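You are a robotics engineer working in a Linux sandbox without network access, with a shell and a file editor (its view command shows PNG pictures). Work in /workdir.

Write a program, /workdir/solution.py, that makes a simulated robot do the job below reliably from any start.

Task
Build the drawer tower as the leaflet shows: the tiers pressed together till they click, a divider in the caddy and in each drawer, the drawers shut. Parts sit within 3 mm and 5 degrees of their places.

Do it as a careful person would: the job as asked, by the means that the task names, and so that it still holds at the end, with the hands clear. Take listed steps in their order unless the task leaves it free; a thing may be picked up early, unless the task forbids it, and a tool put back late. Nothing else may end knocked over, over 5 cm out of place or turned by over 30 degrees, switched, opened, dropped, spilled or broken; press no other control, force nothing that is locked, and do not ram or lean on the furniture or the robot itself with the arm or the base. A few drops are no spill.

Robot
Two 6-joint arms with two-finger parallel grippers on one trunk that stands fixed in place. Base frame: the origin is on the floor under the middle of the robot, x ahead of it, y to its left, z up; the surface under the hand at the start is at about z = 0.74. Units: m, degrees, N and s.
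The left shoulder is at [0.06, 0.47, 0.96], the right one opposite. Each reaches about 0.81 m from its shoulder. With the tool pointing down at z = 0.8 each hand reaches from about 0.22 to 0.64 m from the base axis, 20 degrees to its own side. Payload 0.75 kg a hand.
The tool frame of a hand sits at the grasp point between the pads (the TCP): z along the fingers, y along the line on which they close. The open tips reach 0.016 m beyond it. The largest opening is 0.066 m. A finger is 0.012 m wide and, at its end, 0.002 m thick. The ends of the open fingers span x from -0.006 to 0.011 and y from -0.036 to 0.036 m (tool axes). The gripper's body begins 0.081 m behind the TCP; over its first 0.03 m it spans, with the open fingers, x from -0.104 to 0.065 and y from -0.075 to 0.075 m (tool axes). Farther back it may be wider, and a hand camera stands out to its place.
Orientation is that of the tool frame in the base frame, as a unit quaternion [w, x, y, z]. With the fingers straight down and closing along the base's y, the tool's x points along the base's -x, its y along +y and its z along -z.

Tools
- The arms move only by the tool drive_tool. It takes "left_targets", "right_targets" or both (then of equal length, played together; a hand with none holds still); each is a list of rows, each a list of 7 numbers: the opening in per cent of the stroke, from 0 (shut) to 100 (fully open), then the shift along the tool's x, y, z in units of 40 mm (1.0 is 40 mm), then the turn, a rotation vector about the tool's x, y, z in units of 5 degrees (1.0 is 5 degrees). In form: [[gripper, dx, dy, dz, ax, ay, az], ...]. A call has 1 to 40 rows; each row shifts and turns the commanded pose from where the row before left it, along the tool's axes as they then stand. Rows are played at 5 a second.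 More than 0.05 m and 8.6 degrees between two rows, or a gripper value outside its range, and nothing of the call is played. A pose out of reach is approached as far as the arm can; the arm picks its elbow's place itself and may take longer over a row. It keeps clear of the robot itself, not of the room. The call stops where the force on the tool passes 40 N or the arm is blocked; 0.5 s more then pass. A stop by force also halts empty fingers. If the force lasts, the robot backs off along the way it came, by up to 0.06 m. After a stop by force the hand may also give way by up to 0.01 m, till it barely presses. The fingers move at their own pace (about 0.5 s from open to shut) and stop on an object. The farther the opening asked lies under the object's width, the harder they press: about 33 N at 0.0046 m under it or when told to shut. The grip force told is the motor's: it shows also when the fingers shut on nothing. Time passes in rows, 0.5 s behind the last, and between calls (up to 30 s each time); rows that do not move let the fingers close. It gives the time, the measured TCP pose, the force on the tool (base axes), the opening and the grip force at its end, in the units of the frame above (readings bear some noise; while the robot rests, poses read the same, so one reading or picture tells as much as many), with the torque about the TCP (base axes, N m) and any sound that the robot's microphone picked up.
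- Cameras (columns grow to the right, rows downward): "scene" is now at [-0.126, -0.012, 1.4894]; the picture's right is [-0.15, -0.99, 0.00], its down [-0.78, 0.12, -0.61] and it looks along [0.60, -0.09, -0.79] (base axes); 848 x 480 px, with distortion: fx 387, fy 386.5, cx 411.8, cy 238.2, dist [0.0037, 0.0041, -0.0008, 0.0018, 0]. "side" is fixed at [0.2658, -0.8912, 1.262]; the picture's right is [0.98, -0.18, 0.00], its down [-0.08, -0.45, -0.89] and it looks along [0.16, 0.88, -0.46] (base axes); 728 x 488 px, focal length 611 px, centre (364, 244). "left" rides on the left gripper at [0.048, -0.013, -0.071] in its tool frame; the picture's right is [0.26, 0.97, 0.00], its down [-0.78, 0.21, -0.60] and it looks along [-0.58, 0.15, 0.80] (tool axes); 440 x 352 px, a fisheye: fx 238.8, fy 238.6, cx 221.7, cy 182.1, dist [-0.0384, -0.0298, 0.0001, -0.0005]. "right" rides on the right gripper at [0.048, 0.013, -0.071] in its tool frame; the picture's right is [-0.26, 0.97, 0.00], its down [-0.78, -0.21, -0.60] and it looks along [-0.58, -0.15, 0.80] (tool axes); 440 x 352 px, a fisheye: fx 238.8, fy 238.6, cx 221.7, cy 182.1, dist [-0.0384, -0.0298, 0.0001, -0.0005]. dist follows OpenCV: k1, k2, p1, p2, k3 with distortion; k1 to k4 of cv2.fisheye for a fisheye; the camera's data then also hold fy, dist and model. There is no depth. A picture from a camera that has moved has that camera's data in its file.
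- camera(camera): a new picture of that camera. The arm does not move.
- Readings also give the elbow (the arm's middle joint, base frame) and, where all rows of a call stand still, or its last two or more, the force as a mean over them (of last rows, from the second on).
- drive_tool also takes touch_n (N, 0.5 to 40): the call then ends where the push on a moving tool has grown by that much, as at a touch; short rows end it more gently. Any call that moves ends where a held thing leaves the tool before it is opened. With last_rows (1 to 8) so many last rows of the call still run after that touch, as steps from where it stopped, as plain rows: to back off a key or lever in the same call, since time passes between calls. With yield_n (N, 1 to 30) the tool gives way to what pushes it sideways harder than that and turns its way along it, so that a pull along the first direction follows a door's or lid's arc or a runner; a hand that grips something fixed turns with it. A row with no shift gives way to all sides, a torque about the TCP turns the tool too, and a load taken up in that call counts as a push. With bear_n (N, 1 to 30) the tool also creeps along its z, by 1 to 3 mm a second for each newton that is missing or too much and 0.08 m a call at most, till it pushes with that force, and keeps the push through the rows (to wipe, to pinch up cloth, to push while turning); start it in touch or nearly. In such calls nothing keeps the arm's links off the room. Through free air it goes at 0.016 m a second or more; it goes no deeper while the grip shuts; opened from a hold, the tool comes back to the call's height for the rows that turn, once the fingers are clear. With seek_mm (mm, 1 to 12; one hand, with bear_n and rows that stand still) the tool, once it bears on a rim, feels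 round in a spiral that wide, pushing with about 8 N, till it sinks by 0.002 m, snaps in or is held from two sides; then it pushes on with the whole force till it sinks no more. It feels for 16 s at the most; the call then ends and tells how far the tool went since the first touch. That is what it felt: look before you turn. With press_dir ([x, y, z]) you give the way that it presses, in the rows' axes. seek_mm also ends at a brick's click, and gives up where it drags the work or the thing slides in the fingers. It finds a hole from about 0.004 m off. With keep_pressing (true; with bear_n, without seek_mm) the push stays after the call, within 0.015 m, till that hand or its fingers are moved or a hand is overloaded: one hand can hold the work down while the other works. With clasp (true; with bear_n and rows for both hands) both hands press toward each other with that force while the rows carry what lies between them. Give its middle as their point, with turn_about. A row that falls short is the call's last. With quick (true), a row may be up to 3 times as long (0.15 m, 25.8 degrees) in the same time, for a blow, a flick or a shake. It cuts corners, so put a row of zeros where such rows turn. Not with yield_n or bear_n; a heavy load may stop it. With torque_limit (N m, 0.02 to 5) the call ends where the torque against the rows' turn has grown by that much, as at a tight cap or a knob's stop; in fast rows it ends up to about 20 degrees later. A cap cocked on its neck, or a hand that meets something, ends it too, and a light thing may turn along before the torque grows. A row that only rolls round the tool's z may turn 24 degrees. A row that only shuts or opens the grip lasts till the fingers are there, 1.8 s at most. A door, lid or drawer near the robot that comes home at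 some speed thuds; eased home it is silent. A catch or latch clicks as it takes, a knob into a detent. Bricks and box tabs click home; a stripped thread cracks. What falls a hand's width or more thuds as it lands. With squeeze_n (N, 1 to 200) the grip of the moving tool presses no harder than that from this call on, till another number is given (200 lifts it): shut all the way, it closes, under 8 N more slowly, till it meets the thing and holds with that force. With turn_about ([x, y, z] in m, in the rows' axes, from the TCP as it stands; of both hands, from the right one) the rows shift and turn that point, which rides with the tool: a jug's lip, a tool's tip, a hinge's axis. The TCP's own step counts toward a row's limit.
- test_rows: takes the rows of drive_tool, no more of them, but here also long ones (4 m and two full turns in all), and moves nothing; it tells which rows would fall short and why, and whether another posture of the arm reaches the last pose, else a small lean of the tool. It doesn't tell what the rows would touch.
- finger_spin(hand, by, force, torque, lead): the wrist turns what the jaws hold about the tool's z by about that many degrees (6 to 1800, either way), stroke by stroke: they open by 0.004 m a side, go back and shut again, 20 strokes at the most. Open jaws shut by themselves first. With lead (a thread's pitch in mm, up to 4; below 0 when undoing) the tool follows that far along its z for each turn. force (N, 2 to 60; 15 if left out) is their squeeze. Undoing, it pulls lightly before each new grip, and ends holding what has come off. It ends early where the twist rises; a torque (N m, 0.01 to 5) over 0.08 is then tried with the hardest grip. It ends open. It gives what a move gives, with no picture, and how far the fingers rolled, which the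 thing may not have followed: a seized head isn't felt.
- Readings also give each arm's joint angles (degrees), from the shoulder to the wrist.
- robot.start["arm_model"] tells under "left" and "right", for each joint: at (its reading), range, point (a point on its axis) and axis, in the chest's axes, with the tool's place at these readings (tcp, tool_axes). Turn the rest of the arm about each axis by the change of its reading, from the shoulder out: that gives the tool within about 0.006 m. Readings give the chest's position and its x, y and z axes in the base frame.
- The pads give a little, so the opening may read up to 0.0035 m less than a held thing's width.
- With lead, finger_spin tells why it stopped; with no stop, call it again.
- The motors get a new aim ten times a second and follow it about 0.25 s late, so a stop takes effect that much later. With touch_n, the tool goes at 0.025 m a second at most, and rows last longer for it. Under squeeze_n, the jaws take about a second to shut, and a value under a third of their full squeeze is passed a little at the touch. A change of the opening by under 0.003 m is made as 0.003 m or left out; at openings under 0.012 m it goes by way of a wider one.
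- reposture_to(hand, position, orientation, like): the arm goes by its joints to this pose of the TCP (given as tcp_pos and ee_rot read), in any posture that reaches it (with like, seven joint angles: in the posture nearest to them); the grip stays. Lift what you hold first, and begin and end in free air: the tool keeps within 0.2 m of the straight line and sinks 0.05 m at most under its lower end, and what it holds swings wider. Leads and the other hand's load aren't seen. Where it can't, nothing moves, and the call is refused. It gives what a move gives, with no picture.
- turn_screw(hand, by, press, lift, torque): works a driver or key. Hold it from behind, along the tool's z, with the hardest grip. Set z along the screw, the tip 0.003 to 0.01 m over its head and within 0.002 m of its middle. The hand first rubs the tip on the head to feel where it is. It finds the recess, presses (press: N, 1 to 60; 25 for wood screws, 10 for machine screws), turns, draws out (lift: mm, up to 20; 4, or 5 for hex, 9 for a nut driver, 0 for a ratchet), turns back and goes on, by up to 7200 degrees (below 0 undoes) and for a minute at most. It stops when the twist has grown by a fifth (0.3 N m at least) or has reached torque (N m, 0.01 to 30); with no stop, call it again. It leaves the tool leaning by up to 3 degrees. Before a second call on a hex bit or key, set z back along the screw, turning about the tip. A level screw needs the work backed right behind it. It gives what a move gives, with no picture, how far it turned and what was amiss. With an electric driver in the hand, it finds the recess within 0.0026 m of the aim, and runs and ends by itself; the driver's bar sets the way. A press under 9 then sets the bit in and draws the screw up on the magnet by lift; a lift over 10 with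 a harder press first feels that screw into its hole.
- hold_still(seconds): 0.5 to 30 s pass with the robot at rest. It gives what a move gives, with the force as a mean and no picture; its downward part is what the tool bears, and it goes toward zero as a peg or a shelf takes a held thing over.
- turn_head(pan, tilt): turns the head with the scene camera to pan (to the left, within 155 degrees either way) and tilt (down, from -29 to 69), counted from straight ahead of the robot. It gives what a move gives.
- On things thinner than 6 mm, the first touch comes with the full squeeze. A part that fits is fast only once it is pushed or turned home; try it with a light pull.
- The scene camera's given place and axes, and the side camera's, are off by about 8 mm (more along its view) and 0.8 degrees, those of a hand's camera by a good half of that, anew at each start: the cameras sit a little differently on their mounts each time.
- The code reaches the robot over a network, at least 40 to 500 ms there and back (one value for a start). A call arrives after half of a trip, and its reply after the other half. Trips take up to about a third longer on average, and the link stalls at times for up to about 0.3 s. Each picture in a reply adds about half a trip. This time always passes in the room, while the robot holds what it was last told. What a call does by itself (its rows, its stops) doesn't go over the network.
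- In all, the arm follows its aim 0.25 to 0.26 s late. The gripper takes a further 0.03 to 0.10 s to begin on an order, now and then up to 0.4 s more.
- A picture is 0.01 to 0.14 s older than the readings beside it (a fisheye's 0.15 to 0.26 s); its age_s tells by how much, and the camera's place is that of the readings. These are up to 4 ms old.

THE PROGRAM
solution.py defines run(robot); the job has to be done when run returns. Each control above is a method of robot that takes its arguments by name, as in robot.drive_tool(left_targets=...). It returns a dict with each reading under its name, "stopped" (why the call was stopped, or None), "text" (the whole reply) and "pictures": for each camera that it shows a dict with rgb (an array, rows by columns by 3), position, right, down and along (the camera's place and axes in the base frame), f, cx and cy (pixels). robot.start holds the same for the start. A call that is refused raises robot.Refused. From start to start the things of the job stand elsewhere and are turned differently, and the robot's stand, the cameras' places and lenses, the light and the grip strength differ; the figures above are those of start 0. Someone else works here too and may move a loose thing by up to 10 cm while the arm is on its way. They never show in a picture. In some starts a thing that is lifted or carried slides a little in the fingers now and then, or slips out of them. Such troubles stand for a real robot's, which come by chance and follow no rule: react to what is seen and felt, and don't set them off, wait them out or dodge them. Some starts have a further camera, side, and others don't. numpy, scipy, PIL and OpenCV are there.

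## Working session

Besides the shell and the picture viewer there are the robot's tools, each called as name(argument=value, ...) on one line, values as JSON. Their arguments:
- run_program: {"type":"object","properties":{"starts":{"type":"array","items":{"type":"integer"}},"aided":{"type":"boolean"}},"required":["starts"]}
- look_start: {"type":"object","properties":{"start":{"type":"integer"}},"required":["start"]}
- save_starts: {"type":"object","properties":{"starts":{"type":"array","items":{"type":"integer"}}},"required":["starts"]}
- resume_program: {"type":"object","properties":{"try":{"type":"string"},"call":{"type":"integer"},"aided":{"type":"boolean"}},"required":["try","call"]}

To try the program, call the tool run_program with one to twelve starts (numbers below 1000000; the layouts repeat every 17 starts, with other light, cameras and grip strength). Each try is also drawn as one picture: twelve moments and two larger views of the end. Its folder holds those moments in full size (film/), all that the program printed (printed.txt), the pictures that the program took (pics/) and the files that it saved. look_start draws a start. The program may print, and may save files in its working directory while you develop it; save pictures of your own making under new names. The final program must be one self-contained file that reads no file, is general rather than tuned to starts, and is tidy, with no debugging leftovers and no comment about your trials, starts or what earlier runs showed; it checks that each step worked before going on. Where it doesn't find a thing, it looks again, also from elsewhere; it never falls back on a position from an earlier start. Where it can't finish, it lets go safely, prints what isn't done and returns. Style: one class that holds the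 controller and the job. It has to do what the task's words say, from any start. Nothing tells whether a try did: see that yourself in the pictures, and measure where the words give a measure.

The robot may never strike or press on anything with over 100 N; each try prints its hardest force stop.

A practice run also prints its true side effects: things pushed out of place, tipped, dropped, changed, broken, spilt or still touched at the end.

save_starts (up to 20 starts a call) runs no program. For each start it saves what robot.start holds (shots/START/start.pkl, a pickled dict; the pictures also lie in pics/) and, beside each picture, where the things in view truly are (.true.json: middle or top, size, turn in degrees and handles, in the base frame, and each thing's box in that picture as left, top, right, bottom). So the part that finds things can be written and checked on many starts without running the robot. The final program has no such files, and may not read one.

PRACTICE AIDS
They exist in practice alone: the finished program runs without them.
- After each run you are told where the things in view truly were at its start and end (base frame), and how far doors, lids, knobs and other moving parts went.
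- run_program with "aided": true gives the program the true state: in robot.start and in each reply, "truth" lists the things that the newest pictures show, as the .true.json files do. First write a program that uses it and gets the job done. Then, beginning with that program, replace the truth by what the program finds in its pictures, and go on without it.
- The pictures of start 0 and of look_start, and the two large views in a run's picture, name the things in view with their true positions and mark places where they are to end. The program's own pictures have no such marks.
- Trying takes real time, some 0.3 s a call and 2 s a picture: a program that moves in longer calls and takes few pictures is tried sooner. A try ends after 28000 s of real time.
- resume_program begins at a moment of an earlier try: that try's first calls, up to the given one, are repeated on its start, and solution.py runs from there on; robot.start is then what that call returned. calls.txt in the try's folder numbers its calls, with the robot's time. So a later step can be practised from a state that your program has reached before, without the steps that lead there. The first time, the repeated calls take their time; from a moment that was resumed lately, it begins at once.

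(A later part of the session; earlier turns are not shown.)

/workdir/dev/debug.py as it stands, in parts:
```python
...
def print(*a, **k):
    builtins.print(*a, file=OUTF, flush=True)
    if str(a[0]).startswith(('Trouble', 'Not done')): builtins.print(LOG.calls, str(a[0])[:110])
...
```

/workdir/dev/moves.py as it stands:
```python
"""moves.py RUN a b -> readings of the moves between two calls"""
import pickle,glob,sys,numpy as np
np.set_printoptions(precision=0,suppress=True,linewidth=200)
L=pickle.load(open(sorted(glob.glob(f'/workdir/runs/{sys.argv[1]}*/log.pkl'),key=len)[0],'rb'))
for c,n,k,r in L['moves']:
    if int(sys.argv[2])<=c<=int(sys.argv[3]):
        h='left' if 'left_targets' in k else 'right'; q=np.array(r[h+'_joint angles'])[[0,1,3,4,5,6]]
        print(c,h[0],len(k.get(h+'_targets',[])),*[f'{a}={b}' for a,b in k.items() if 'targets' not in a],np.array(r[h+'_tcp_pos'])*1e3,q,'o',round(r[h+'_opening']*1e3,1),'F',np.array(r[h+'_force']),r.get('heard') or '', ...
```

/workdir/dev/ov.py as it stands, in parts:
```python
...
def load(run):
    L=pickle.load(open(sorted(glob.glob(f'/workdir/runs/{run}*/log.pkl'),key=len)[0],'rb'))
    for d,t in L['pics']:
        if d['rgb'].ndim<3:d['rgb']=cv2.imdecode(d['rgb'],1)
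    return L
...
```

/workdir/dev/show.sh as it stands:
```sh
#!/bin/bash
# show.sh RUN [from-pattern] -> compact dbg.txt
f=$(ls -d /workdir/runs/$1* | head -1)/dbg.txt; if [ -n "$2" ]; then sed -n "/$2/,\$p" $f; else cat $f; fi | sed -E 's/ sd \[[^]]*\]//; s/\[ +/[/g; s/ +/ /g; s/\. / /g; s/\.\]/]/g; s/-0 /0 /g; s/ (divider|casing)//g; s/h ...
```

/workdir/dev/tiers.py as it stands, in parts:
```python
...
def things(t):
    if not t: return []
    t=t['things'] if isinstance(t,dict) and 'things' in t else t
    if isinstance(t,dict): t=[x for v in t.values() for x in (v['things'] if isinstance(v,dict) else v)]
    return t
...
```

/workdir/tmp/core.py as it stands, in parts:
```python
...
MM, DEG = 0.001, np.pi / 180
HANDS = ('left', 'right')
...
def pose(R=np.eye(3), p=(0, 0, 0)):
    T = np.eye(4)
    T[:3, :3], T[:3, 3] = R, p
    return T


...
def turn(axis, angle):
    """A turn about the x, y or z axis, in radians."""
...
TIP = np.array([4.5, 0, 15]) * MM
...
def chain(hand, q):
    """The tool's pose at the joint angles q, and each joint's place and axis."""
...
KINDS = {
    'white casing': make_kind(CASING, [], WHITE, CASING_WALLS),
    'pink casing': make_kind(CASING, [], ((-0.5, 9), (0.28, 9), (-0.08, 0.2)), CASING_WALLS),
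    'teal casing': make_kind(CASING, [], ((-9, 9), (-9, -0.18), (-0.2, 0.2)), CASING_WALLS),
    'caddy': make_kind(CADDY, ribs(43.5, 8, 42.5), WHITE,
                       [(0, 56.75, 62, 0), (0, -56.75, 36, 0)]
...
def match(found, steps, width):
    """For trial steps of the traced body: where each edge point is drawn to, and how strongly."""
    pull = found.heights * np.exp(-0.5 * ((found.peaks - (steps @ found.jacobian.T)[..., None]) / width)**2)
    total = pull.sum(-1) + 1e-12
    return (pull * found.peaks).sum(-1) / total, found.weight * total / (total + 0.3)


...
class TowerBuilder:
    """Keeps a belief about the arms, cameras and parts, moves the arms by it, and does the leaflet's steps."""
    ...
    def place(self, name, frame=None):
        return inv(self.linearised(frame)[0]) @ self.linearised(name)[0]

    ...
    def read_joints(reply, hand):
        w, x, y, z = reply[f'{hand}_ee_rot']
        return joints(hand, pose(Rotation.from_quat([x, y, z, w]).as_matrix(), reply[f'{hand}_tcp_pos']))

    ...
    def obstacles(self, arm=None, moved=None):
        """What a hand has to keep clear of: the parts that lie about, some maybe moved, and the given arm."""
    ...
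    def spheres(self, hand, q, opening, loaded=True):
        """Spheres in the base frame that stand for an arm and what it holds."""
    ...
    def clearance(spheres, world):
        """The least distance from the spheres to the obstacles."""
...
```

```bash
cd /workdir; for r in 55 62; do W=135 dev/show.sh 034_start$r 'add_divider ..teal' | grep -v -E 'scene|white' | head -14 | tail -12; echo; done; python dev/moves.py 034_start55 462 477; python dev/moves.py 034_start62 526 542; python dev/moves.py 034_start66 459 468
```

```text
- c441 prod ['purple 3']
 c444 p110 f282 left purple 3: ok 0.82/33 s0 [0.6 -0.5 -0.9 0.4 0 -0.1] T [0.5 1.2 -0.2] -0.2 0.3/0
- c454 pick ['purple 3']
 c456 p111 f283 left purple 3: ok 0.72/28 s2 [-7.9 -0.1 0.3 -0.7 0.1 -0.8] T [0.1 2.7 -0.2] 0.1 0.4/0
 c458 p112 f284 left purple 3: ok 0.72/34 s0 [-0.1 0.7 -0.1 0.3 0 -0.1] T [0 2.9 -0.2] 0.1 0.2/0
- c463 draw_out ['purple 3', 'left']
 !! 475 ['stopped in row 3 (left hand): the force on the tool passed its limit at 40 N (the readings are from after the stop); the comm
Trouble: the left arm stopped: stopped in row 3 (left hand): the force on the tool passed its limit at 40 N (the readings are from afte
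== get_clear: call 475 t 896.0
 !! 476 ['stopped in row 8 (left hand): the force on the tool passed its limit at 40 N (the readings are from after the stop); the comm
Trouble: the left arm stopped: stopped in row 8 (left hand): the force on the tool passed its limit at 40 N (the readings are from afte
== get_clear: call 476 t 898.5

- c505 prod ['purple 3']
 c507 p118 f299 left purple 3: ok 0.88/26 s0 [-0.2 0 0.1 -0.1 0 -0.1] T [-5.3 -1.7 -1 ] -0.0 0.1/0
- c517 pick ['purple 3']
 c519 p119 f300 left purple 3: ok 0.82/19 s4 [-12.1 0.5 0.5 0.1 0 0.2] T [-4.9 1.4 -1.1] 0.4 0.2/0
 c521 p120 f301 left purple 3: ok 0.82/24 s1 [-1.1 0.5 -1.1 0 -0.1 -0.3] T [-5 0.5 -1.1] 0.1 0.1/0
- c527 draw_out ['purple 3', 'left']
 !! 540 ['stopped in row 3 (left hand): the held thing left the tool; the commanded pose is now the measured one']
Trouble: the purple 3 has slipped out of the fingers.
== get_clear: call 542 t 909.9
- c548 inspect ['purple 3']
 c550 p123 f305 left purple 3: ok 0.45/36 0.45/36 s2 [-14.5 17.8 -1.5 1.4 -0.5 -3.8] T [13.8 75.8 -5.1] 2.9 1.3/0
- c550 fit_divider ['drawer 2']

462 l 1 [650. 211. 791.] [ 19.  60.  48.  21.  54. -86.] o 20.1 F [-10.   3.   3.]  
463 l 1 squeeze_n=3 [649. 210. 786.] [ 19.  60.  48.  21.  53. -87.] o 5.1 F [-13.   4.   2.]  
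464 l 2 [648. 210. 787.] [ 18.  60.  49.  22.  53. -88.] o 5.4 F [ 32. -13. -10.]  
465 l 3 [648. 214. 789.] [ 18.  59.  50.  22.  52. -88.] o 5.3 F [ 24. -11.  -8.]  
466 l 3 [648. 217. 790.] [ 18.  59.  50.  22.  54. -88.] o 4.9 F [-13.  -0.   4.]  
467 l 3 [648. 219. 788.] [ 18.  58.  51.  23.  52. -89.] o 5.1 F [ 23. -13.  -3.]  
468 l 3 [648. 223. 788.] [ 17.  59.  50.  22.  53. -89.] o 5.3 F [-11.  -2.   5.]  
469 l 3 [649. 228. 787.] [ 17.  58.  52.  23.  52. -90.] o 5.4 F [ 23. -12.  -0.]  
470 l 3 [649. 233. 786.] [ 16.  58.  52.  23.  52. -91.] o 5.6 F [-14.  -2.   6.]  
471 l 3 [650. 240. 785.] [ 16.  58.  52.  22.  53. -90.] o 5.6 F [ 23. -13.   0.]  
472 l 3 [651. 260. 781.] [ 14.  57.  54.  23.  52. -92.] o 3.9 F [16. -8. -0.]  
473 l 1 squeeze_n=200 [651. 261. 781.] [ 14.  57.  54.  23.  52. -92.] o 3.4 F [22. -9. -1.]  
474 l 7 [646. 262. 785.] [ 14.  57.  55.  22.  54. -91.] o 3.1 F [ 13.  -8. -10.]  
475 l 5 [643. 263. 788.] [ 14.  56.  55.  22.  54. -90.] o 2.9 F [-13.   4.   1.]  stopped in row 3 (left hand): 
476 l 8 [636. 261. 801.] [ 14.  56.  53.  21.  60. -87.] o 2.4 F [ 6. -2. -1.]  stopped in row 8 (left hand): 
477 l 8 [625. 261. 810.] [ 14.  55.  51.  20.  66. -84.] o 1.9 F [ 9. -3.  1.]  stopped in row 8 (left hand): 
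526 l 1 [663. 129. 793.] [ 25.  63.  44.  22.  41. -92.] o 20.3 F [ 4. -2.  2.]  
527 l 1 squeeze_n=3 [661. 129. 792.] [ 25.  64.  44.  22.  41. -91.] o 6.7 F [-15.   8.   6.]  
528 l 2 [660. 130. 792.] [ 25.  63.  44.  23.  41. -92.] o 6.1 F [ 22. -12.  -7.]  
529 l 3 [660. 130. 792.] [ 25.  63.  44.  23.  41. -92.] o 6.1 F [ 26. -14.  -7.]  
530 l 3 [660. 130. 792.] [ 25.  63.  46.  23.  40. -92.] o 6.1 F [ 26. -17.  -8.]  
531 l 3 [659. 131. 792.] [ 25.  63.  45.  24.  41. -93.] o 6.1 F [-9. -2.  1.]  
532 l 3 [660. 131. 792.] [ 25.  63.  45.  24.  40. -93.] o 6.1 F [ 17. -14.   2.]  
533 l 3 [660. 132. 792.] [ 25.  63.  45.  24.  40. -93.] o 6.1 F [ 18. -16.  -0.]  
534 l 3 [659. 132. 792.] [ 25.  63.  45.  23.  41. -92.] o 6.1 F [  2. -11.   1.]  
535 l 3 [659. 133. 792.] [ 25.  63.  45.  23.  41. -93.] o 6.1 F [ -1. -10.   5.]  
536 l 3 [659. 133. 792.] [ 25.  63.  45.  23.  41. -93.] o 6.1 F [-15.  -5.   5.]  
537 l 3 [659. 133. 792.] [ 25.  63.  46.  24.  41. -93.] o 6.1 F [-10.  -9.   6.]  
538 l 3 [662. 139. 792.] [ 24.  63.  45.  23.  41. -93.] o 6.4 F [-8. -9.  7.]  
539 l 3 [670. 164. 790.] [ 22.  62.  47.  23.  41. -94.] o 10.1 F [-2. -8. -2.]  
540 l 3 [697. 231. 786.] [ 16.  61.  49.  25.  39. -99.] o 0.0 F [-14.   4.   0.]  stopped in row 3 (left hand): 
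541 l 1 squeeze_n=200 [697. 231. 786.] [ 16.  61.  49.  25.  39. -99.] o 0.0 F [-13.   3.   1.]  
542 l 7 [692. 232. 786.] [ 16.  61.  49.  24.  41. -98.] o 0.0 F [ 3. -1. -8.]  
459 l 1 [634. 201. 783.] [ 24.  62.  41.   4.  62. -82.] o 19.7 F [-14.   7.   3.]  
460 l 1 squeeze_n=3 [634. 201. 782.] [ 24.  63.  41.   4.  63. -81.] o 4.3 F [-2.  2.  2.]  
461 l 2 [634. 201. 781.] [ 24.  62.  42.   5.  61. -82.] o 4.5 F [ 30. -14.  -6.]  
462 l 3 [633. 202. 782.] [ 24.  62.  42.   4.  62. -82.] o 4.6 F [ 5. -6. -0.]  
463 l 3 [633. 205. 780.] [ 24.  62.  42.   4.  62. -82.] o 5.1 F [13. -9.  1.]  
464 l 3 [632. 206. 779.] [ 24.  62.  42.   4.  62. -82.] o 5.4 F [ 23. -15.  -8.]  
465 l 3 [632. 207. 780.] [ 23.  62.  43.   5.  62. -82.] o 5.4 F [ 11. -12.  -8.]  
466 l 3 [650. 250. 785.] [ 19.  62.  42.   4.  63. -83.] o 2.6 F [-6.  2.  0.]  stopped in row 3 (left hand): 
467 l 1 squeeze_n=200 [650. 250. 785.] [ 19.  62.  42.   4.  63. -83.] o 1.8 F [-6.  2.  1.]  
468 l 7 [649. 250. 803.] [ 19.  60.  42.   4.  65. -82.] o 1.8 F [ 2. -1. -7.]  
```

```bash
cd /workdir; cat > dev/prods.py <<'E'
import sys,re,pickle,numpy as np
sys.path.insert(0,'/workdir/dev');sys.path.insert(0,'/workdir/tmp')
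from tiers import things
from core import *
np.set_printoptions(precision=0,suppress=True,linewidth=250)
for run in sys.argv[1:]:
    lines=open(f'runs/{run}/dbg.txt').read().split('\n');L=None
    for i,l in enumerate(lines):
        m=re.match(r"- c(\d+) prod \['purple",l)
        if not m:continue
        L=L or pickle.load(open(f'runs/{run}/log.pkl','rb'));M={c:r for c,n,k,r in L['moves']}
        S=[x for x in lines[i:] if re.match(r'  c\d+ p\d+ f\d+ left +purple',x)][:2]
        if len(S)<2:continue
        (c0,p0),(c1,p1)=[map(int,re.match(r'  c(\d+) p(\d+)',x).groups()) for x in S]
        cs=[c for c in M if c0<c<c1];T=[chain('left',TowerBuilder.read_joints(M[c],'left'))[0]@pose(p=TIP) for c in cs]
        d=[min((t for t in things(L['pics'][p][1]) if 'purple' in t['name']),key=lambda t:abs(t['centre'][0]-T[3][0,3])) for p in (p0,p1)]
        R=turn('z',(d[0]['yaw']%180)*DEG)[:3,:3];P=np.array([(t[:3,3]-d[0]['centre'])@R*1e3 for t in T])
        k=P[:-2,0].argmax();a=P[:k,0].argmin()
        print(run[9:],'moved',(np.array(d[1]['centre'])-d[0]['centre'])@R*1e3,'tip from',P[a],'to',P[k],'z-axis',T[k][:3,2]@R*100,'y',T[k][:3,1]@R*100,S[0].split(' T ')[-1][:17],'F',[round(M[c]['left_force'][2]) for c in cs[a:k+1]])
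E
python dev/prods.py $(cd runs; ls -d 033* 034*) | sed -E 's/ +/ /g; s/\[ /[/g; s/\. / /g; s/\.\]/]/g'
```

```text
35 moved [51 -1 0] tip from [-63 -3 7] to [5 11 36] z-axis [-33 -43 -84] y [2 89 -46] [0.4 4.5 0.5] -0 F [3, -8, -6, -6, -5, -5, 4, -6]
36 moved [51 0 0] tip from [-58 -3 1] to [-2 -3 3] z-axis [-30 -36 -89] y [-4 93 -36] [5.7 3.1 0.7] 0.8 F [3, -7, -6, -5, -4, -4]
38 moved [42 -1 0] tip from [-59 -2 6] to [-1 -4 9] z-axis [-27 -46 -84] y [-96 12 25] [1.2 1 -1.2] F [4, -8, -6, -5, -5, -4, -5]
40 moved [48 -0 0] tip from [-52 -3 -2] to [5 -2 2] z-axis [-16 -22 -96] y [-99 6 15] [9.2 0.6 0.3] 0.1 F [3, -6, -6, -5, -3, -3, 2]
44 moved [50 -1 -1] tip from [-56 -3 5] to [3 -2 8] z-axis [-26 -32 -91] y [-96 4 26] [-4 3.5 -0.9] F [3, -6, -6, -5, -3, -4, 4]
45 moved [54 -1 1] tip from [-61 -7 6] to [-2 -8 8] z-axis [-34 -43 -83] y [-7 90 -44] [0.4 1.2 -0.7] F [4, -7, -6, -6, -7, -5, -6]
45 moved [45 0 0] tip from [-65 -7 7] to [-5 -8 10] z-axis [-25 -67 -70] y [-97 12 23] [0.6 0.9 -2.5] F [5, -9, -8, -7, -7, -7]
46 moved [49 -1 0] tip from [-60 -2 5] to [-3 -2 7] z-axis [-37 -30 -88] y [-5 95 -31] [4.5 4.6 1 ] 0.1 F [4, -5, -6, -6, -5, -5]
46 moved [48 -0 0] tip from [-59 -6 9] to [2 -7 6] z-axis [-22 -60 -77] y [-97 9 21] [4.1 5.1 0.5] 0.5 F [4, 4, -8, -8, -7, -7, -7]
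51 moved [51 1 1] tip from [-61 -3 6] to [-3 -3 7] z-axis [-31 -36 -88] y [-4 93 -37] [2.1 6.5 -1.3] F [4, -6, -7, -5, -6, -6]
52 moved [51 -1 1] tip from [-63 -2 7] to [-5 -5 10] z-axis [-33 -43 -84] y [2 88 -47] [0.6 3.5 0.5] -0 F [5, -7, -6, -6, -5, -3, -5]
55 moved [42 -1 0] tip from [-61 -4 7] to [-1 -4 10] z-axis [-28 -46 -84] y [-96 13 25] [0.5 1.2 -0.2] F [4, -7, -7, -5, -6, -2]
61 moved [47 0 0] tip from [-59 -3 8] to [1 -3 10] z-axis [-27 -32 -91] y [-96 5 27] [-2.9 2.7 0.6] F [4, -6, -7, -5, -3, -3]
62 moved [43 -1 0] tip from [-66 -3 10] to [-6 -4 11] z-axis [-36 -43 -83] y [6 -90 44] [-4.9 -1.7 -0.7] F [4, -7, -6, -7, -8, -8]
62 moved [37 -0 0] tip from [-69 -5 13] to [-10 -5 13] z-axis [-36 -66 -65] y [6 -72 69] [-5.3 -1.7 -1 ] F [6, -10, -9, -9, -7, -10]Traceback (most recent call last):
  File "/workdir/dev/prods.py", line 18, in <module>
    k=P[:-2,0].argmax();a=P[:k,0].argmin()
                          ~~~~~~~~~~~~~~^^
ValueError: attempt to get argmin of an empty sequence
```

```bash
cd /workdir; python dev/sweep.py $(cd runs; ls -d 034*) | sed -E 's/ +/ /g; s/\[ /[/g; s/\. / /g; s/\.\]/]/g' | grep -E 'RIM|^6[147]|^5[12]'; for r in 53 54 61; do W=140 dev/show.sh 034_start$r | grep -v scene | grep -B2 -E 'Trouble.*(not where)' | head -12; done
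```

```text
51 pink off [0.6 0.8 0.1] x [0.8 -0.6 -1.3 -0.9 -1.1] y [7 -0.4 -1 -0.9] z [5.1 4.6 -2 -2.3] [0 0 48] y0 t0
51 teal off [-0.5 1.8 1.5] x [0.8 -0.8 0.2 0.1 -0.1] y [8 1.2 0.7 0.8] z [3.5 2.1 -3.6 -4 ] [0 0 47] y0 t0
51 cadd off [-0.3 0.3 0.6] x [0.3 -0.3 -0.7 0.4 -0.7] y [7.1 -0.1 1.6 1.3] z [2.8 3.6 -2.7 -3.4] [0 0 55] y0 t0
52 pink off [0.2 -0.4 2 ] x [0.1 -0.2 0.1 0.7 0.1] y [9.3 -1.1 -0.2 -0.2] z [2.1 5.4 -2.8 -3.6] [0 0 48] y0 t0
52 teal off [-0.2 1.8 -0.1] x [0.8 -1 -2 0.2 -0.2] y [5.9 1.6 -1.1 -1.1] z [3.6 2.2 -1.7 -2 ] [-0 1 47] y0 t0
52 cadd off [0.9 0.1 1.7] x [-0.2 0 0.3 0.9 0.2] y [7.3 -0.8 1.3 1.8] z [2.8 2.9 -1.9 -3.1] [1 0 55] y0 t0
61 pink RIM off [0.1 1.9 0.3] x [0 -3.8 -0.4 -0.2 -0.2] y [7.1 1.7 1 1 ] z [5.4 3.8 -3.6 -3.7] [-0.1 -4 49 ] y0 t3
61 pink off [2 2 -0.8] x [0.5 0.5 -1.1 -1.1 -1 ] y [6 0.4 -0.1 -0 ] z [4.4 3.7 -3.2 -3.6] [-1 0 48] y0 t0
61 teal off [1.6 2.9 -0.4] x [0 0.4 0.2 -0.5 -1.2] y [7.4 3 1.5 1.7] z [0.5 1.4 -3.8 -5 ] [0 0 47] y0 t0
61 cadd RIM off [1.5 1 -0.4] x [0.2 -1 -0.2 -0.4 -0.1] y [8.2 0.9 3.3 2.2] z [5.1 3.1 -0.4 -2.4] [-2 -0.1 56 ] y1 t3
61 cadd RIM off [0.8 0.1 0.9] x [0.2 -0.8 -1.9 -0.7 -0.8] y [7.6 -0.7 2.2 2 ] z [7.4 5.7 2.2 0.9] [-2 -0.1 56 ] y1 t3
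61 cadd off [0 0.2 0.6] x [0.1 -0.7 -1.1 -1 -1.7] y [8.1 -0.5 3.1 3 ] z [6.2 3.1 -2.2 -2.7] [0 0 55] y0 t0
64 pink RIM off [1.6 1.5 0 ] x [-1.3 -1.4 -0.2 1.2 1 ] y [6 0.2 -1.2 -1.2] z [6.9 4.6 -3 -3.1] [0 -5 49] y-360 t3
64 pink off [1.7 2.3 0.7] x [0.2 0.4 -0.2 -0.3 -0.8] y [7 0.9 -0.6 -0.5] z [5 2.5 -2.7 -3.1] [-0 1 48] y0 t0
64 teal off [-0.8 3.1 0.7] x [0.8 0.2 -1.4 -0.6 -1.1] y [7.5 1.6 0.7 0.8] z [3.6 2.7 -2.2 -2.5] [0 0 47] y0 t0
64 cadd off [-1.4 1.3 -1.7] x [0.7 -0.7 -0 0.4 0.4] y [7.5 -1 1 1.3] z [4.8 3.4 -4.3 -4.6] [0.1 -5 56 ] y1 t3
64 cadd RIM off [3.1 2 -1.1] x [0.6 -0.9 -1.6 0 1.3] y [7.2 1.8 -0.4 0.7] z [5 4.3 -0.8 -3.7] [1.1 -3 59 ] y-1 t10
64 cadd off [1.2 2.5 -1.6] x [-0.2 -0.7 0 -0.8 -1.2] y [6.8 1.3 0.9 1.7] z [5.7 1.8 -4.3 -5 ] [0 0 55] y0 t0
67 pink off [0.6 1 -0.3] x [0.5 1.3 -0.8 -1 -1.2] y [6.9 -0 0.7 0.4] z [5.1 2 -3.1 -3.5] [0 1 48] y360 t0
67 teal off [0.3 1 0.3] x [-0.2 0.9 0.3 0.1 -0.2] y [8.1 0.4 0.5 0.4] z [2.7 2.7 -2.1 -3.3] [0 0 47] y0 t0
67 cadd RIM off [1.4 0.2 -0.1] x [0.2 -1.5 -1.6 0.8 2.4] y [7.2 -0.2 -0.2 0.6] z [6.2 4 1.2 -1.8] [0.1 -2 59 ] y1 t6
67 cadd off [-1.3 0.5 -0.3] x [-0.3 -2.3 -1.4 1.2 1 ] y [6.9 -2.2 -0.5 -0.5] z [5.9 4.8 -2.9 -3.2] [1.1 -3 56 ] y0 t3
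67 cadd RIM off [1.9 2.3 -0 ] x [0.3 0.1 -1.2 0.5 1.6] y [6.3 -1.4 -0.3 0 ] z [3.9 3.7 0.6 -1.7] [-0.9 -4 59 ] y-1 t4
67 cadd RIM off [1.5 2.1 0.3] x [0.3 -1.6 -2.9 0.8 0.6] y [5.4 -2.1 0.1 -2.4] z [6.5 5.2 1.8 -0 ] [-2 -1.1 59 ] y-1 t4
67 cadd off [0.5 1.4 -0.4] x [-0.4 -0.9 -0.6 0.1 -1.2] y [5.8 -1.6 0.7 0.2] z [3.1 3.1 -1.7 -2.5] [-0 1 55] y0 t0
 c180 p56 f149 right pink: ok 0.87/108 s4 [0.7 0.9 0.9 -0.1 0 0.3] T [1.9 3.2 0.1] -0.5 0.7/0
 c182 p57 f150 right pink: NO 0.25/120 0.26/122 s0 [0 0 0 0 0 0] T [-82.1 -43.8 0.1] -0.5 0.7/0
Trouble: the pink is not where it should be.
 c502 p120 f299 left white: ok 0.67/167 0.67/167 s2 [-0.1 -0.4 0.2 -0.2 0.3 -0.2] T [2.9 2.1 1.8] 0.2 0.0/0
 c507 p121 f301 left caddy: NO 0.00/0 0.00/0 s0 [0 0 0 0 0 0] T [11.8 1.6 -2.6] -1.0 4.5/10
Trouble: the caddy is not where it should be.
 c35 p18 f70 right teal: ok 0.79/117 s1 [-0.9 -1.6 2 -0.3 0.1 0.1] T [-3 -1.5 0.1] 0.1 0.2/0
 c37 p19 f71 right teal: NO 0.16/150 0.16/152 s0 [0 0 0 0 0 0] T [-28 68.5 0.1] -0.9 0.2/0
Trouble: the teal is not where it should be.
--
 c597 p140 f337 left white: ok 0.73/157 s4 [-1.2 -1.1 -0.9 -0.2 0.5 0.2] T [-3.8 0.4 1.4] 1.0 0.1/0
 c602 p141 f338 left caddy: NO 0.00/0 0.00/0 s0 [0 0 0 0 0 0] T [-4.3 0.7 1.4] 0.4 4.3/5
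Trouble: the caddy is not where it should be.
--
 c646 p153 f354 left white: ok 0.69/164 0.69/174 s1 [-0.2 -2.2 -1.7 -0.3 0 0.4] T [-3.5 0.2 1.7] 0.2 0.4/0
 c651 p154 f356 left caddy: NO 0.00/0 0.00/0 s0 [0 0 0 0 0 0] T [-3.1 0.6 1.3] 0.5 4.0/5
Trouble: the caddy is not where it should be.
```

```bash
cd /workdir; cat > tmp/t.py <<'E'
import sys,pickle,numpy as np
sys.path.insert(0,'/workdir/tmp')
from core import *
np.set_printoptions(precision=0,suppress=True,linewidth=250)
for run,c,c0 in (('034_start61',602,596),('034_start54',507,501)):
    b=TowerBuilder.__new__(TowerBuilder);b.__dict__.update(pickle.load(open(f'runs/{run}/state_{c}.pkl','rb')))
    for n in b.nodes.values(): n.kind=KINDS.get(n.sort)
    L=pickle.load(open(f'runs/{run}/log.pkl','rb'));M={c:r for c,n,k,r in L['moves']}
    goal=b.arms['right'].q
    for h in HANDS:b.arms[h].q=b.read_joints(M[c0],h)
    print(goal/DEG,b.arms['right'].q/DEG,b.arms['left'].q/DEG,b.place('left')[:3,3]*1e3)
    for w in (b.obstacles('left'),b.obstacles()):print(np.array([b.clearance(b.spheres('right',q,0),w)*1e3 for q in np.linspace(b.arms['right'].q,goal,25)]))
E
python tmp/t.py
```

```text
[51. 35. 50. -9. 92. 51.] [  7. -27. 113.  -1.  79.   7.] [-39.  29.  65. -31.  69. 102.] [ 430.   47. 1004.]
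[70. 70. 70. 70. 70. 70. 70. 70. 70. 70. 70. 70. 70. 70. 70. 70. 70. 70. 70. 61. 43. 26. 12.  9. 14.]
[70. 70. 70. 70. 70. 70. 70. 70. 70. 70. 70. 70. 70. 70. 70. 70. 70. 70. 70. 70. 70. 63. 54. 45. 34.]
[  74.   43.   54.  -44.   79. -100.] [  7. -28. 113.  -1.  79.   6.] [-36.  45.  40. -44.  99.  -9.] [ 416.   51. 1017.]
[70. 70. 70. 70. 70. 70. 70. 70. 70. 70. 70. 70. 70. 70. 70. 70. 70. 58. 42. 17.  3. -1.  6.  6. 24.]
[70. 70. 70. 70. 70. 70. 70. 70. 70. 70. 70. 70. 70. 70. 70. 70. 70. 70. 70. 70. 70. 60. 48. 40. 31.]
```

```bash
cd /workdir; wc -l dev/src/*.py; cat dev/src/4_motion.py
```

```text
  250 dev/src/1_geometry.py
  291 dev/src/2_vision.py
  376 dev/src/3_belief.py
  252 dev/src/4_motion.py
  309 dev/src/5_handling.py
  360 dev/src/6_job.py
 1838 total

    # ------------------------------------------------------------ moving

    @staticmethod
    def read_joints(reply, hand):
        w, x, y, z = reply[f'{hand}_ee_rot']
        return joints(hand, pose(Rotation.from_quat([x, y, z, w]).as_matrix(), reply[f'{hand}_tcp_pos']))

    def take(self, reply):
        """Takes in a reply's readings. The farther an arm has moved, the less is known of its wandering errors."""
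        for hand, arm in self.arms.items():
            q = self.read_joints(reply, hand)
            arm.opening = reply[f'{hand}_opening']
            if np.linalg.norm(gap(chain(hand, q)[0], chain(hand, arm.q)[0]) / spread(0.3, 0.1)) > 1:
                kept = np.exp(-np.linalg.norm(q - arm.q) / 0.7 - 0.015)
                slots = slice(arm.slots.start + 6, arm.slots.stop)
                self.covariance[slots] *= kept
                self.covariance[:, slots] *= kept
                self.covariance[slots, slots] += np.diag((1 - kept**2) * WANDER**2)
                arm.bias[6:] *= kept
                arm.q = q
        heard = reply.get('heard') or ''
        self.clicks += heard.count('snap') - heard.count('pop')
        return reply

    def drive(self, hand, path, grip=None, **options):
        """Leads a hand through joint readings, aiming ahead of each joint by its friction. Gives the last reply.

        With grip, the jaws go evenly to that opening on the way.
        """
        arm = self.arms[hand]
        aims, last = [arm.aim], arm.q
        for q in path:
            step = np.where(((q - last) * arm.way > 0) | (abs(q - last) > 0.06 * DEG), q - last, 0)
            way = np.where(step != 0, np.sign(step), arm.way)
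            aim = aims[-1] + step + (way - arm.way) * arm.slack
            size = gap(chain(hand, aims[-1])[0], chain(hand, aim)[0]).reshape(2, 3)
            rows = int((np.linalg.norm(size, axis=1) / [0.04, 7 * DEG]).max()) + 1
            aims += list(np.linspace(aims[-1], aim, rows + 1)[1:])
            last, arm.way = last + step, way
        poses = [chain(hand, aim)[0] for aim in aims]
        grips = np.linspace(arm.grip, arm.grip if grip is None else grip, len(poses))
        rows = [np.r_[np.clip(100 * g / STROKE, 0, 100), gap(A, B) / spread(40, 5)].tolist()
                for g, A, B in zip(grips[1:], poses, poses[1:])]
        arm.aim, arm.grip = aims[-1], grips[-1]
        for i in range(0, len(rows), 40):
            reply = self.take(self.robot.drive_tool(**{f'{hand}_targets': rows[i:i + 40]}, **options))
            if reply['stopped'] or 'out of reach' in reply['text']:
                self.resync(hand)
                break
        self.check_grips()
        if reply['stopped'] and 'left the tool' not in reply['stopped']:
            raise RuntimeError(f'the {hand} arm stopped: {reply["stopped"]}')
        return reply

    def check_grips(self):
        """A part that has left the fingers is taken to lie below them till it is found."""
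        for hand, arm in self.arms.items():
            name = self.held(hand)
            if name and arm.opening < 0.8 * MM:
                self.suppose(name, self.nodes[name].sort, self.place(name), 15, 12)
                raise RuntimeError(f'the {name} has slipped out of the fingers')

    def resync(self, hand):
        """In free air the aim lies within friction of the readings."""
        arm = self.arms[hand]
        arm.aim = arm.q + SAG + arm.way * arm.slack

    def set_grip(self, hand, opening, rows=1, squeeze=200):
        """Moves the jaws alone. Gives the opening that they reach."""
        self.drive(hand, [self.arms[hand].q] * rows, opening, squeeze_n=squeeze)
        return self.arms[hand].opening

    def posture(self, hand, T):
        """The joint readings at which the tool truly stands at T."""
        return joints(hand, T) - self.offsets(hand)

    def nearest_posture(self, hand, T):
        """As posture, but where a joint is at its limit the tool keeps its place and leans."""
        q, limits = self.posture(hand, T), (LOWEST - 2 * DEG, HIGHEST + 2 * DEG)
        if leeway(q) > -2 * DEG:
            return q
        return least_squares(lambda q: gap(T, chain(hand, q + self.offsets(hand))[0]) / spread(1, 10),
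                             np.clip(q, LOWEST, HIGHEST), bounds=limits).x

    def glide(self, name, goal, stride=8 * MM, **options):
        """Moves a hand, or what it holds, straight to a pose."""
        hand = name if name in HANDS else self.nodes[name].parent
        start, grip = self.place(name), self.place(hand, name)
        step = gap(start, goal)
        count = int(max(np.linalg.norm(step[:3]) / stride, np.linalg.norm(step[3:]) / (3 * DEG))) + 1
        path = [self.nearest_posture(hand, nudge(start, step * k / count) @ grip) for k in range(1, count + 1)]
        return self.drive(hand, path, **options)

    def trim(self, name, goal, tolerance):
        """One move of a hand, or what it holds, to a pose close by, unless that promises nothing. Tells if it moved.

        A small one uses only the joints that are worth it, since a joint that has to turn back does so unevenly.
        How far it then overshoots teaches its friction.
        """
        hand = name if name in HANDS else self.nodes[name].parent
        arm, error = self.arms[hand], gap(self.place(name), goal) / tolerance
        effect, tries = self.sensitivity(name, None)[:, arm.slots][:, :6] / tolerance[:, None], []
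        for used in list(itertools.product((1, 0), repeat=6))[:-1]:
            A = effect * used
            step = np.linalg.solve(A.T @ A + np.eye(6) / (10 * DEG)**2, A.T @ error)
            scatter = np.where(step * arm.way < 0, 0.08 * DEG + 0.25 * arm.slack, 0.07 * DEG)
            tries.append((((error - A @ step)**2).sum() + ((A * scatter)**2).sum(), step))
        left, step = min(tries, key=lambda tried: tried[0])
        if left > 0.75 * (error**2).sum():
            return False
        q, way = np.clip(arm.q + step, LOWEST - 2 * DEG, HIGHEST + 2 * DEG), arm.way
        self.drive(hand, [q])
        overshoot = np.clip((arm.q - q) * arm.way + 0.05 * DEG, -0.4 * DEG, 0.4 * DEG) * (arm.way != way)
        arm.slack = np.clip(arm.slack - [0.1, 0.25, 0.15, 0.08, 0.08, 0.08] * overshoot, 0.2 * SLACK, 2 * SLACK)
        return True

    def settle(self, name, goal, tolerance):
        """Brings a hand, or what it holds, within a tolerance of a pose by the readings."""
        for _ in range(4):
            if (abs(gap(self.place(name), goal)) < tolerance).all() or not self.trim(name, goal, tolerance):
                break

    def creep(self, name, goal, tolerance, stride=4 * MM):
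        """Goes to a pose in short moves, each of which also takes out what the last one erred."""
        start = self.place(name)
        way = apply(inv(goal), start[:3, 3]) * (tolerance[:3] == tolerance[:3].max())
        count = int(np.linalg.norm(way) / stride + 0.5)
        for k in range(count - 1, -1, -1):
            self.trim(name, goal @ pose(p=way * k / count), tolerance)
        self.settle(name, goal, tolerance)

    def obstacles(self, arm=None, moved=None):
        """What a hand has to keep clear of: the parts that lie about, some maybe moved, and the given arm."""
        places = {name: self.place(name) for name in self.parts() if self.nodes[self.root(name)].parent not in HANDS}
        places.update(moved or {})
        blocks = [(inv(T), low, high) for name, T in places.items()
                  for low, high in zip(self.nodes[name].kind.fine.low, self.nodes[name].kind.fine.high)]
        board = inv(self.place('board')) if 'board' in self.nodes else None
        blocks.append((pose(), [-1, -1, 0], [0.18, 1, 0.84]))
        if board is not None:
            blocks.append((board, [-0.4, BOARD[1] + 0.08, 0], [0.4, 1, 0.27]))
        frames, low, high = map(np.array, zip(*blocks))
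        return Record(frames=frames, middle=(low + high) / 2, half=(high - low) / 2, board=board,
                      spheres=self.spheres(arm, self.arms[arm].q, self.arms[arm].grip) if arm else np.zeros((0, 4)))

    def spheres(self, hand, q, opening, loaded=True):
        """Spheres in the base frame that stand for an arm and what it holds."""
        T, places, _ = chain(hand, q + self.offsets(hand))
        spheres, name = hand_spheres(opening), self.held(hand)
        if name and loaded:
            points = apply(self.nodes[name].T, self.nodes[name].kind.coarse.points[::3])
            spheres = np.vstack([spheres, np.c_[points, np.zeros(len(points))]])
        return np.vstack([np.c_[apply(T, spheres[:, :3]), spheres[:, 3]], arm_spheres(places)])

    @staticmethod
    def clearance(spheres, world):
        """The least distance from the spheres to the obstacles."""
        points, radii = spheres[:, :3], spheres[:, 3]
        local = points @ world.frames[:, :3, :3].transpose(0, 2, 1) + (world.frames[:, :3, 3] - world.middle)[:, None]
        room = np.linalg.norm(np.maximum(abs(local) - world.half[:, None], 0), axis=2).min(0)
        floor = np.full(len(points), BOARD_TOP - BOARD_THICKNESS)
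        if world.board is not None:
            u, v, _ = apply(world.board, points).T
            floor[(abs(u) < BOARD[0]) & (abs(v) < BOARD[1])] = BOARD_TOP
            floor[(radii > 0) & (v > 0) & ((abs(u) > BOARD[0]) | (v > BOARD[1]))] = BOARD_TOP + 0.06
        room = np.minimum(np.minimum(room, points[:, 2] - floor), 0.66 - abs(points[:, 1]))
        if len(world.spheres):
            room = np.minimum(room, (cdist(points, world.spheres[:, :3]) - world.spheres[:, 3]).min(1) - 10 * MM)
        return (room - radii).min()

    def route(self, hand, goal, grip=None):
        """A path to a posture that keeps clear of everything, as little lifted as will do; None if there is none."""
        arm, world = self.arms[hand], self.obstacles(OTHER[hand])

        def room(q):
            return self.clearance(self.spheres(hand, q, max(arm.grip, arm.opening, grip or 0)), world)

        def lifted(q, degrees):
            return np.clip(q + np.array([0, -1, 0, 0, 1, 0]) * degrees * DEG, LOWEST - 2 * DEG, HIGHEST + 2 * DEG)

        ends, best = [(q, room(q) - 3 * MM) for q in (arm.q, goal)], (-20 * MM, None)
        lifts = sorted(itertools.product((0, 5, 10, 18, 28), repeat=2), key=sum)
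        for detour, (a, b) in itertools.product(([], [self.parking(hand)]), lifts):
            corners = [arm.q, lifted(arm.q, a), *detour, lifted(goal, b), goal]
            path = [q for p, r in zip(corners, corners[1:]) if abs(r - p).max() > 0
                    for q in np.linspace(p, r, int(np.linalg.norm((r - p) / [3, 3, 4, 7, 6, 7]) / DEG) + 2)[1:]]
            spare = np.inf
            for q in path:
                wanted = min(0.03, *(least + 0.06 * np.linalg.norm(q - end) for end, least in ends))
                spare = min(spare, (room(q) - wanted) * (1 if wanted > 25 * MM else 3))
                if spare < best[0]:
                    break
            if spare > 0:
                return path or [goal]
            if spare > best[0] + 2 * MM:
                best = spare, path
        return best[1]

    def in_free_air(self, hand):
        arm = self.arms[hand]
        return self.clearance(self.spheres(hand, arm.q, arm.opening), self.obstacles()) > 12 * MM

    def travel(self, hand, goal, grip=None):
        """Takes a hand through free air to a posture; the other arm makes way if it must."""
        other, met = OTHER[hand], False
        for _ in range(4):
            path = self.route(hand, goal, grip)
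            if (met or path is None) and not self.parked(other) and self.in_free_air(other):
                for arm in (other, hand, other):
                    self.drive(arm, self.route(arm, self.parking(arm)) or [self.arms[arm].q])
                path = self.route(hand, goal, grip)
            if path is None:
                raise RuntimeError(f'the {hand} arm finds no free way')
            met = 'other arm' in self.drive(hand, path, grip)['text']
            if len(path) > 3:
                self.resync(hand)
            if (abs(gap(chain(hand, self.arms[hand].q)[0], chain(hand, goal)[0])) < spread(14, 4)).all():
                return
        raise RuntimeError(f'the {hand} arm does not arrive')

    @staticmethod
    def parking(hand):
        return joints(hand, shift(0.33, 0.44 * np.sign(SHOULDER[hand][1]), 1.08) @ turn('y', -15 * DEG) @ DOWN)

    def parked(self, hand):
        return abs(self.arms[hand].q - self.parking(hand)).max() < 5 * DEG

    def park(self, *hands):
        for hand in hands or HANDS:
            if not self.parked(hand):
                self.travel(hand, self.parking(hand))

    def watch(self, hand, target, azimuth, elevation, distance, coming=()):
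        """Puts a hand's camera where it sees a point from about that direction, clear of the spheres to come."""
        world = self.obstacles(OTHER[hand])
        if len(coming):
            world.spheres = coming
        mount = self.place(f'{hand} camera', hand)
        thick = world.spheres[world.spheres[:, 3] > 0]
        choices = itertools.product(range(-90, 91, 15), (0, -10, 10, 20, 30), (0, 0.025, 0.05, 0.09), range(-90, 91, 18))
        for swing, tilt, back, roll in sorted(choices, key=lambda c: np.linalg.norm(np.divide(c, (25, 12, 0.03, 90)))):
            sight = pose(p=target) @ turn('z', azimuth + swing * DEG) @ turn('y', np.pi / 2 + elevation + tilt * DEG)
            camera = sight @ shift(z=-distance - back) @ turn('z', roll * DEG + np.pi / 2) @ turn('x', -20 * DEG)
            q = self.posture(hand, camera @ inv(mount))
            if leeway(q) < 3 * DEG or any(self.clearance(self.spheres(hand, q, opening), world) < room
                                          for opening, room in ((STROKE, 0.02), (STROKE / 3, 0.01))):
                continue
            ray = np.linspace(camera[:3, 3], target, 12)
            if (cdist(ray, thick[:, :3]) > thick[:, 3] + 0.015).all():
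                return self.travel(hand, q, 0 if self.held(hand) else STROKE)
        raise RuntimeError(f'the {hand} camera finds no place to look from')
```

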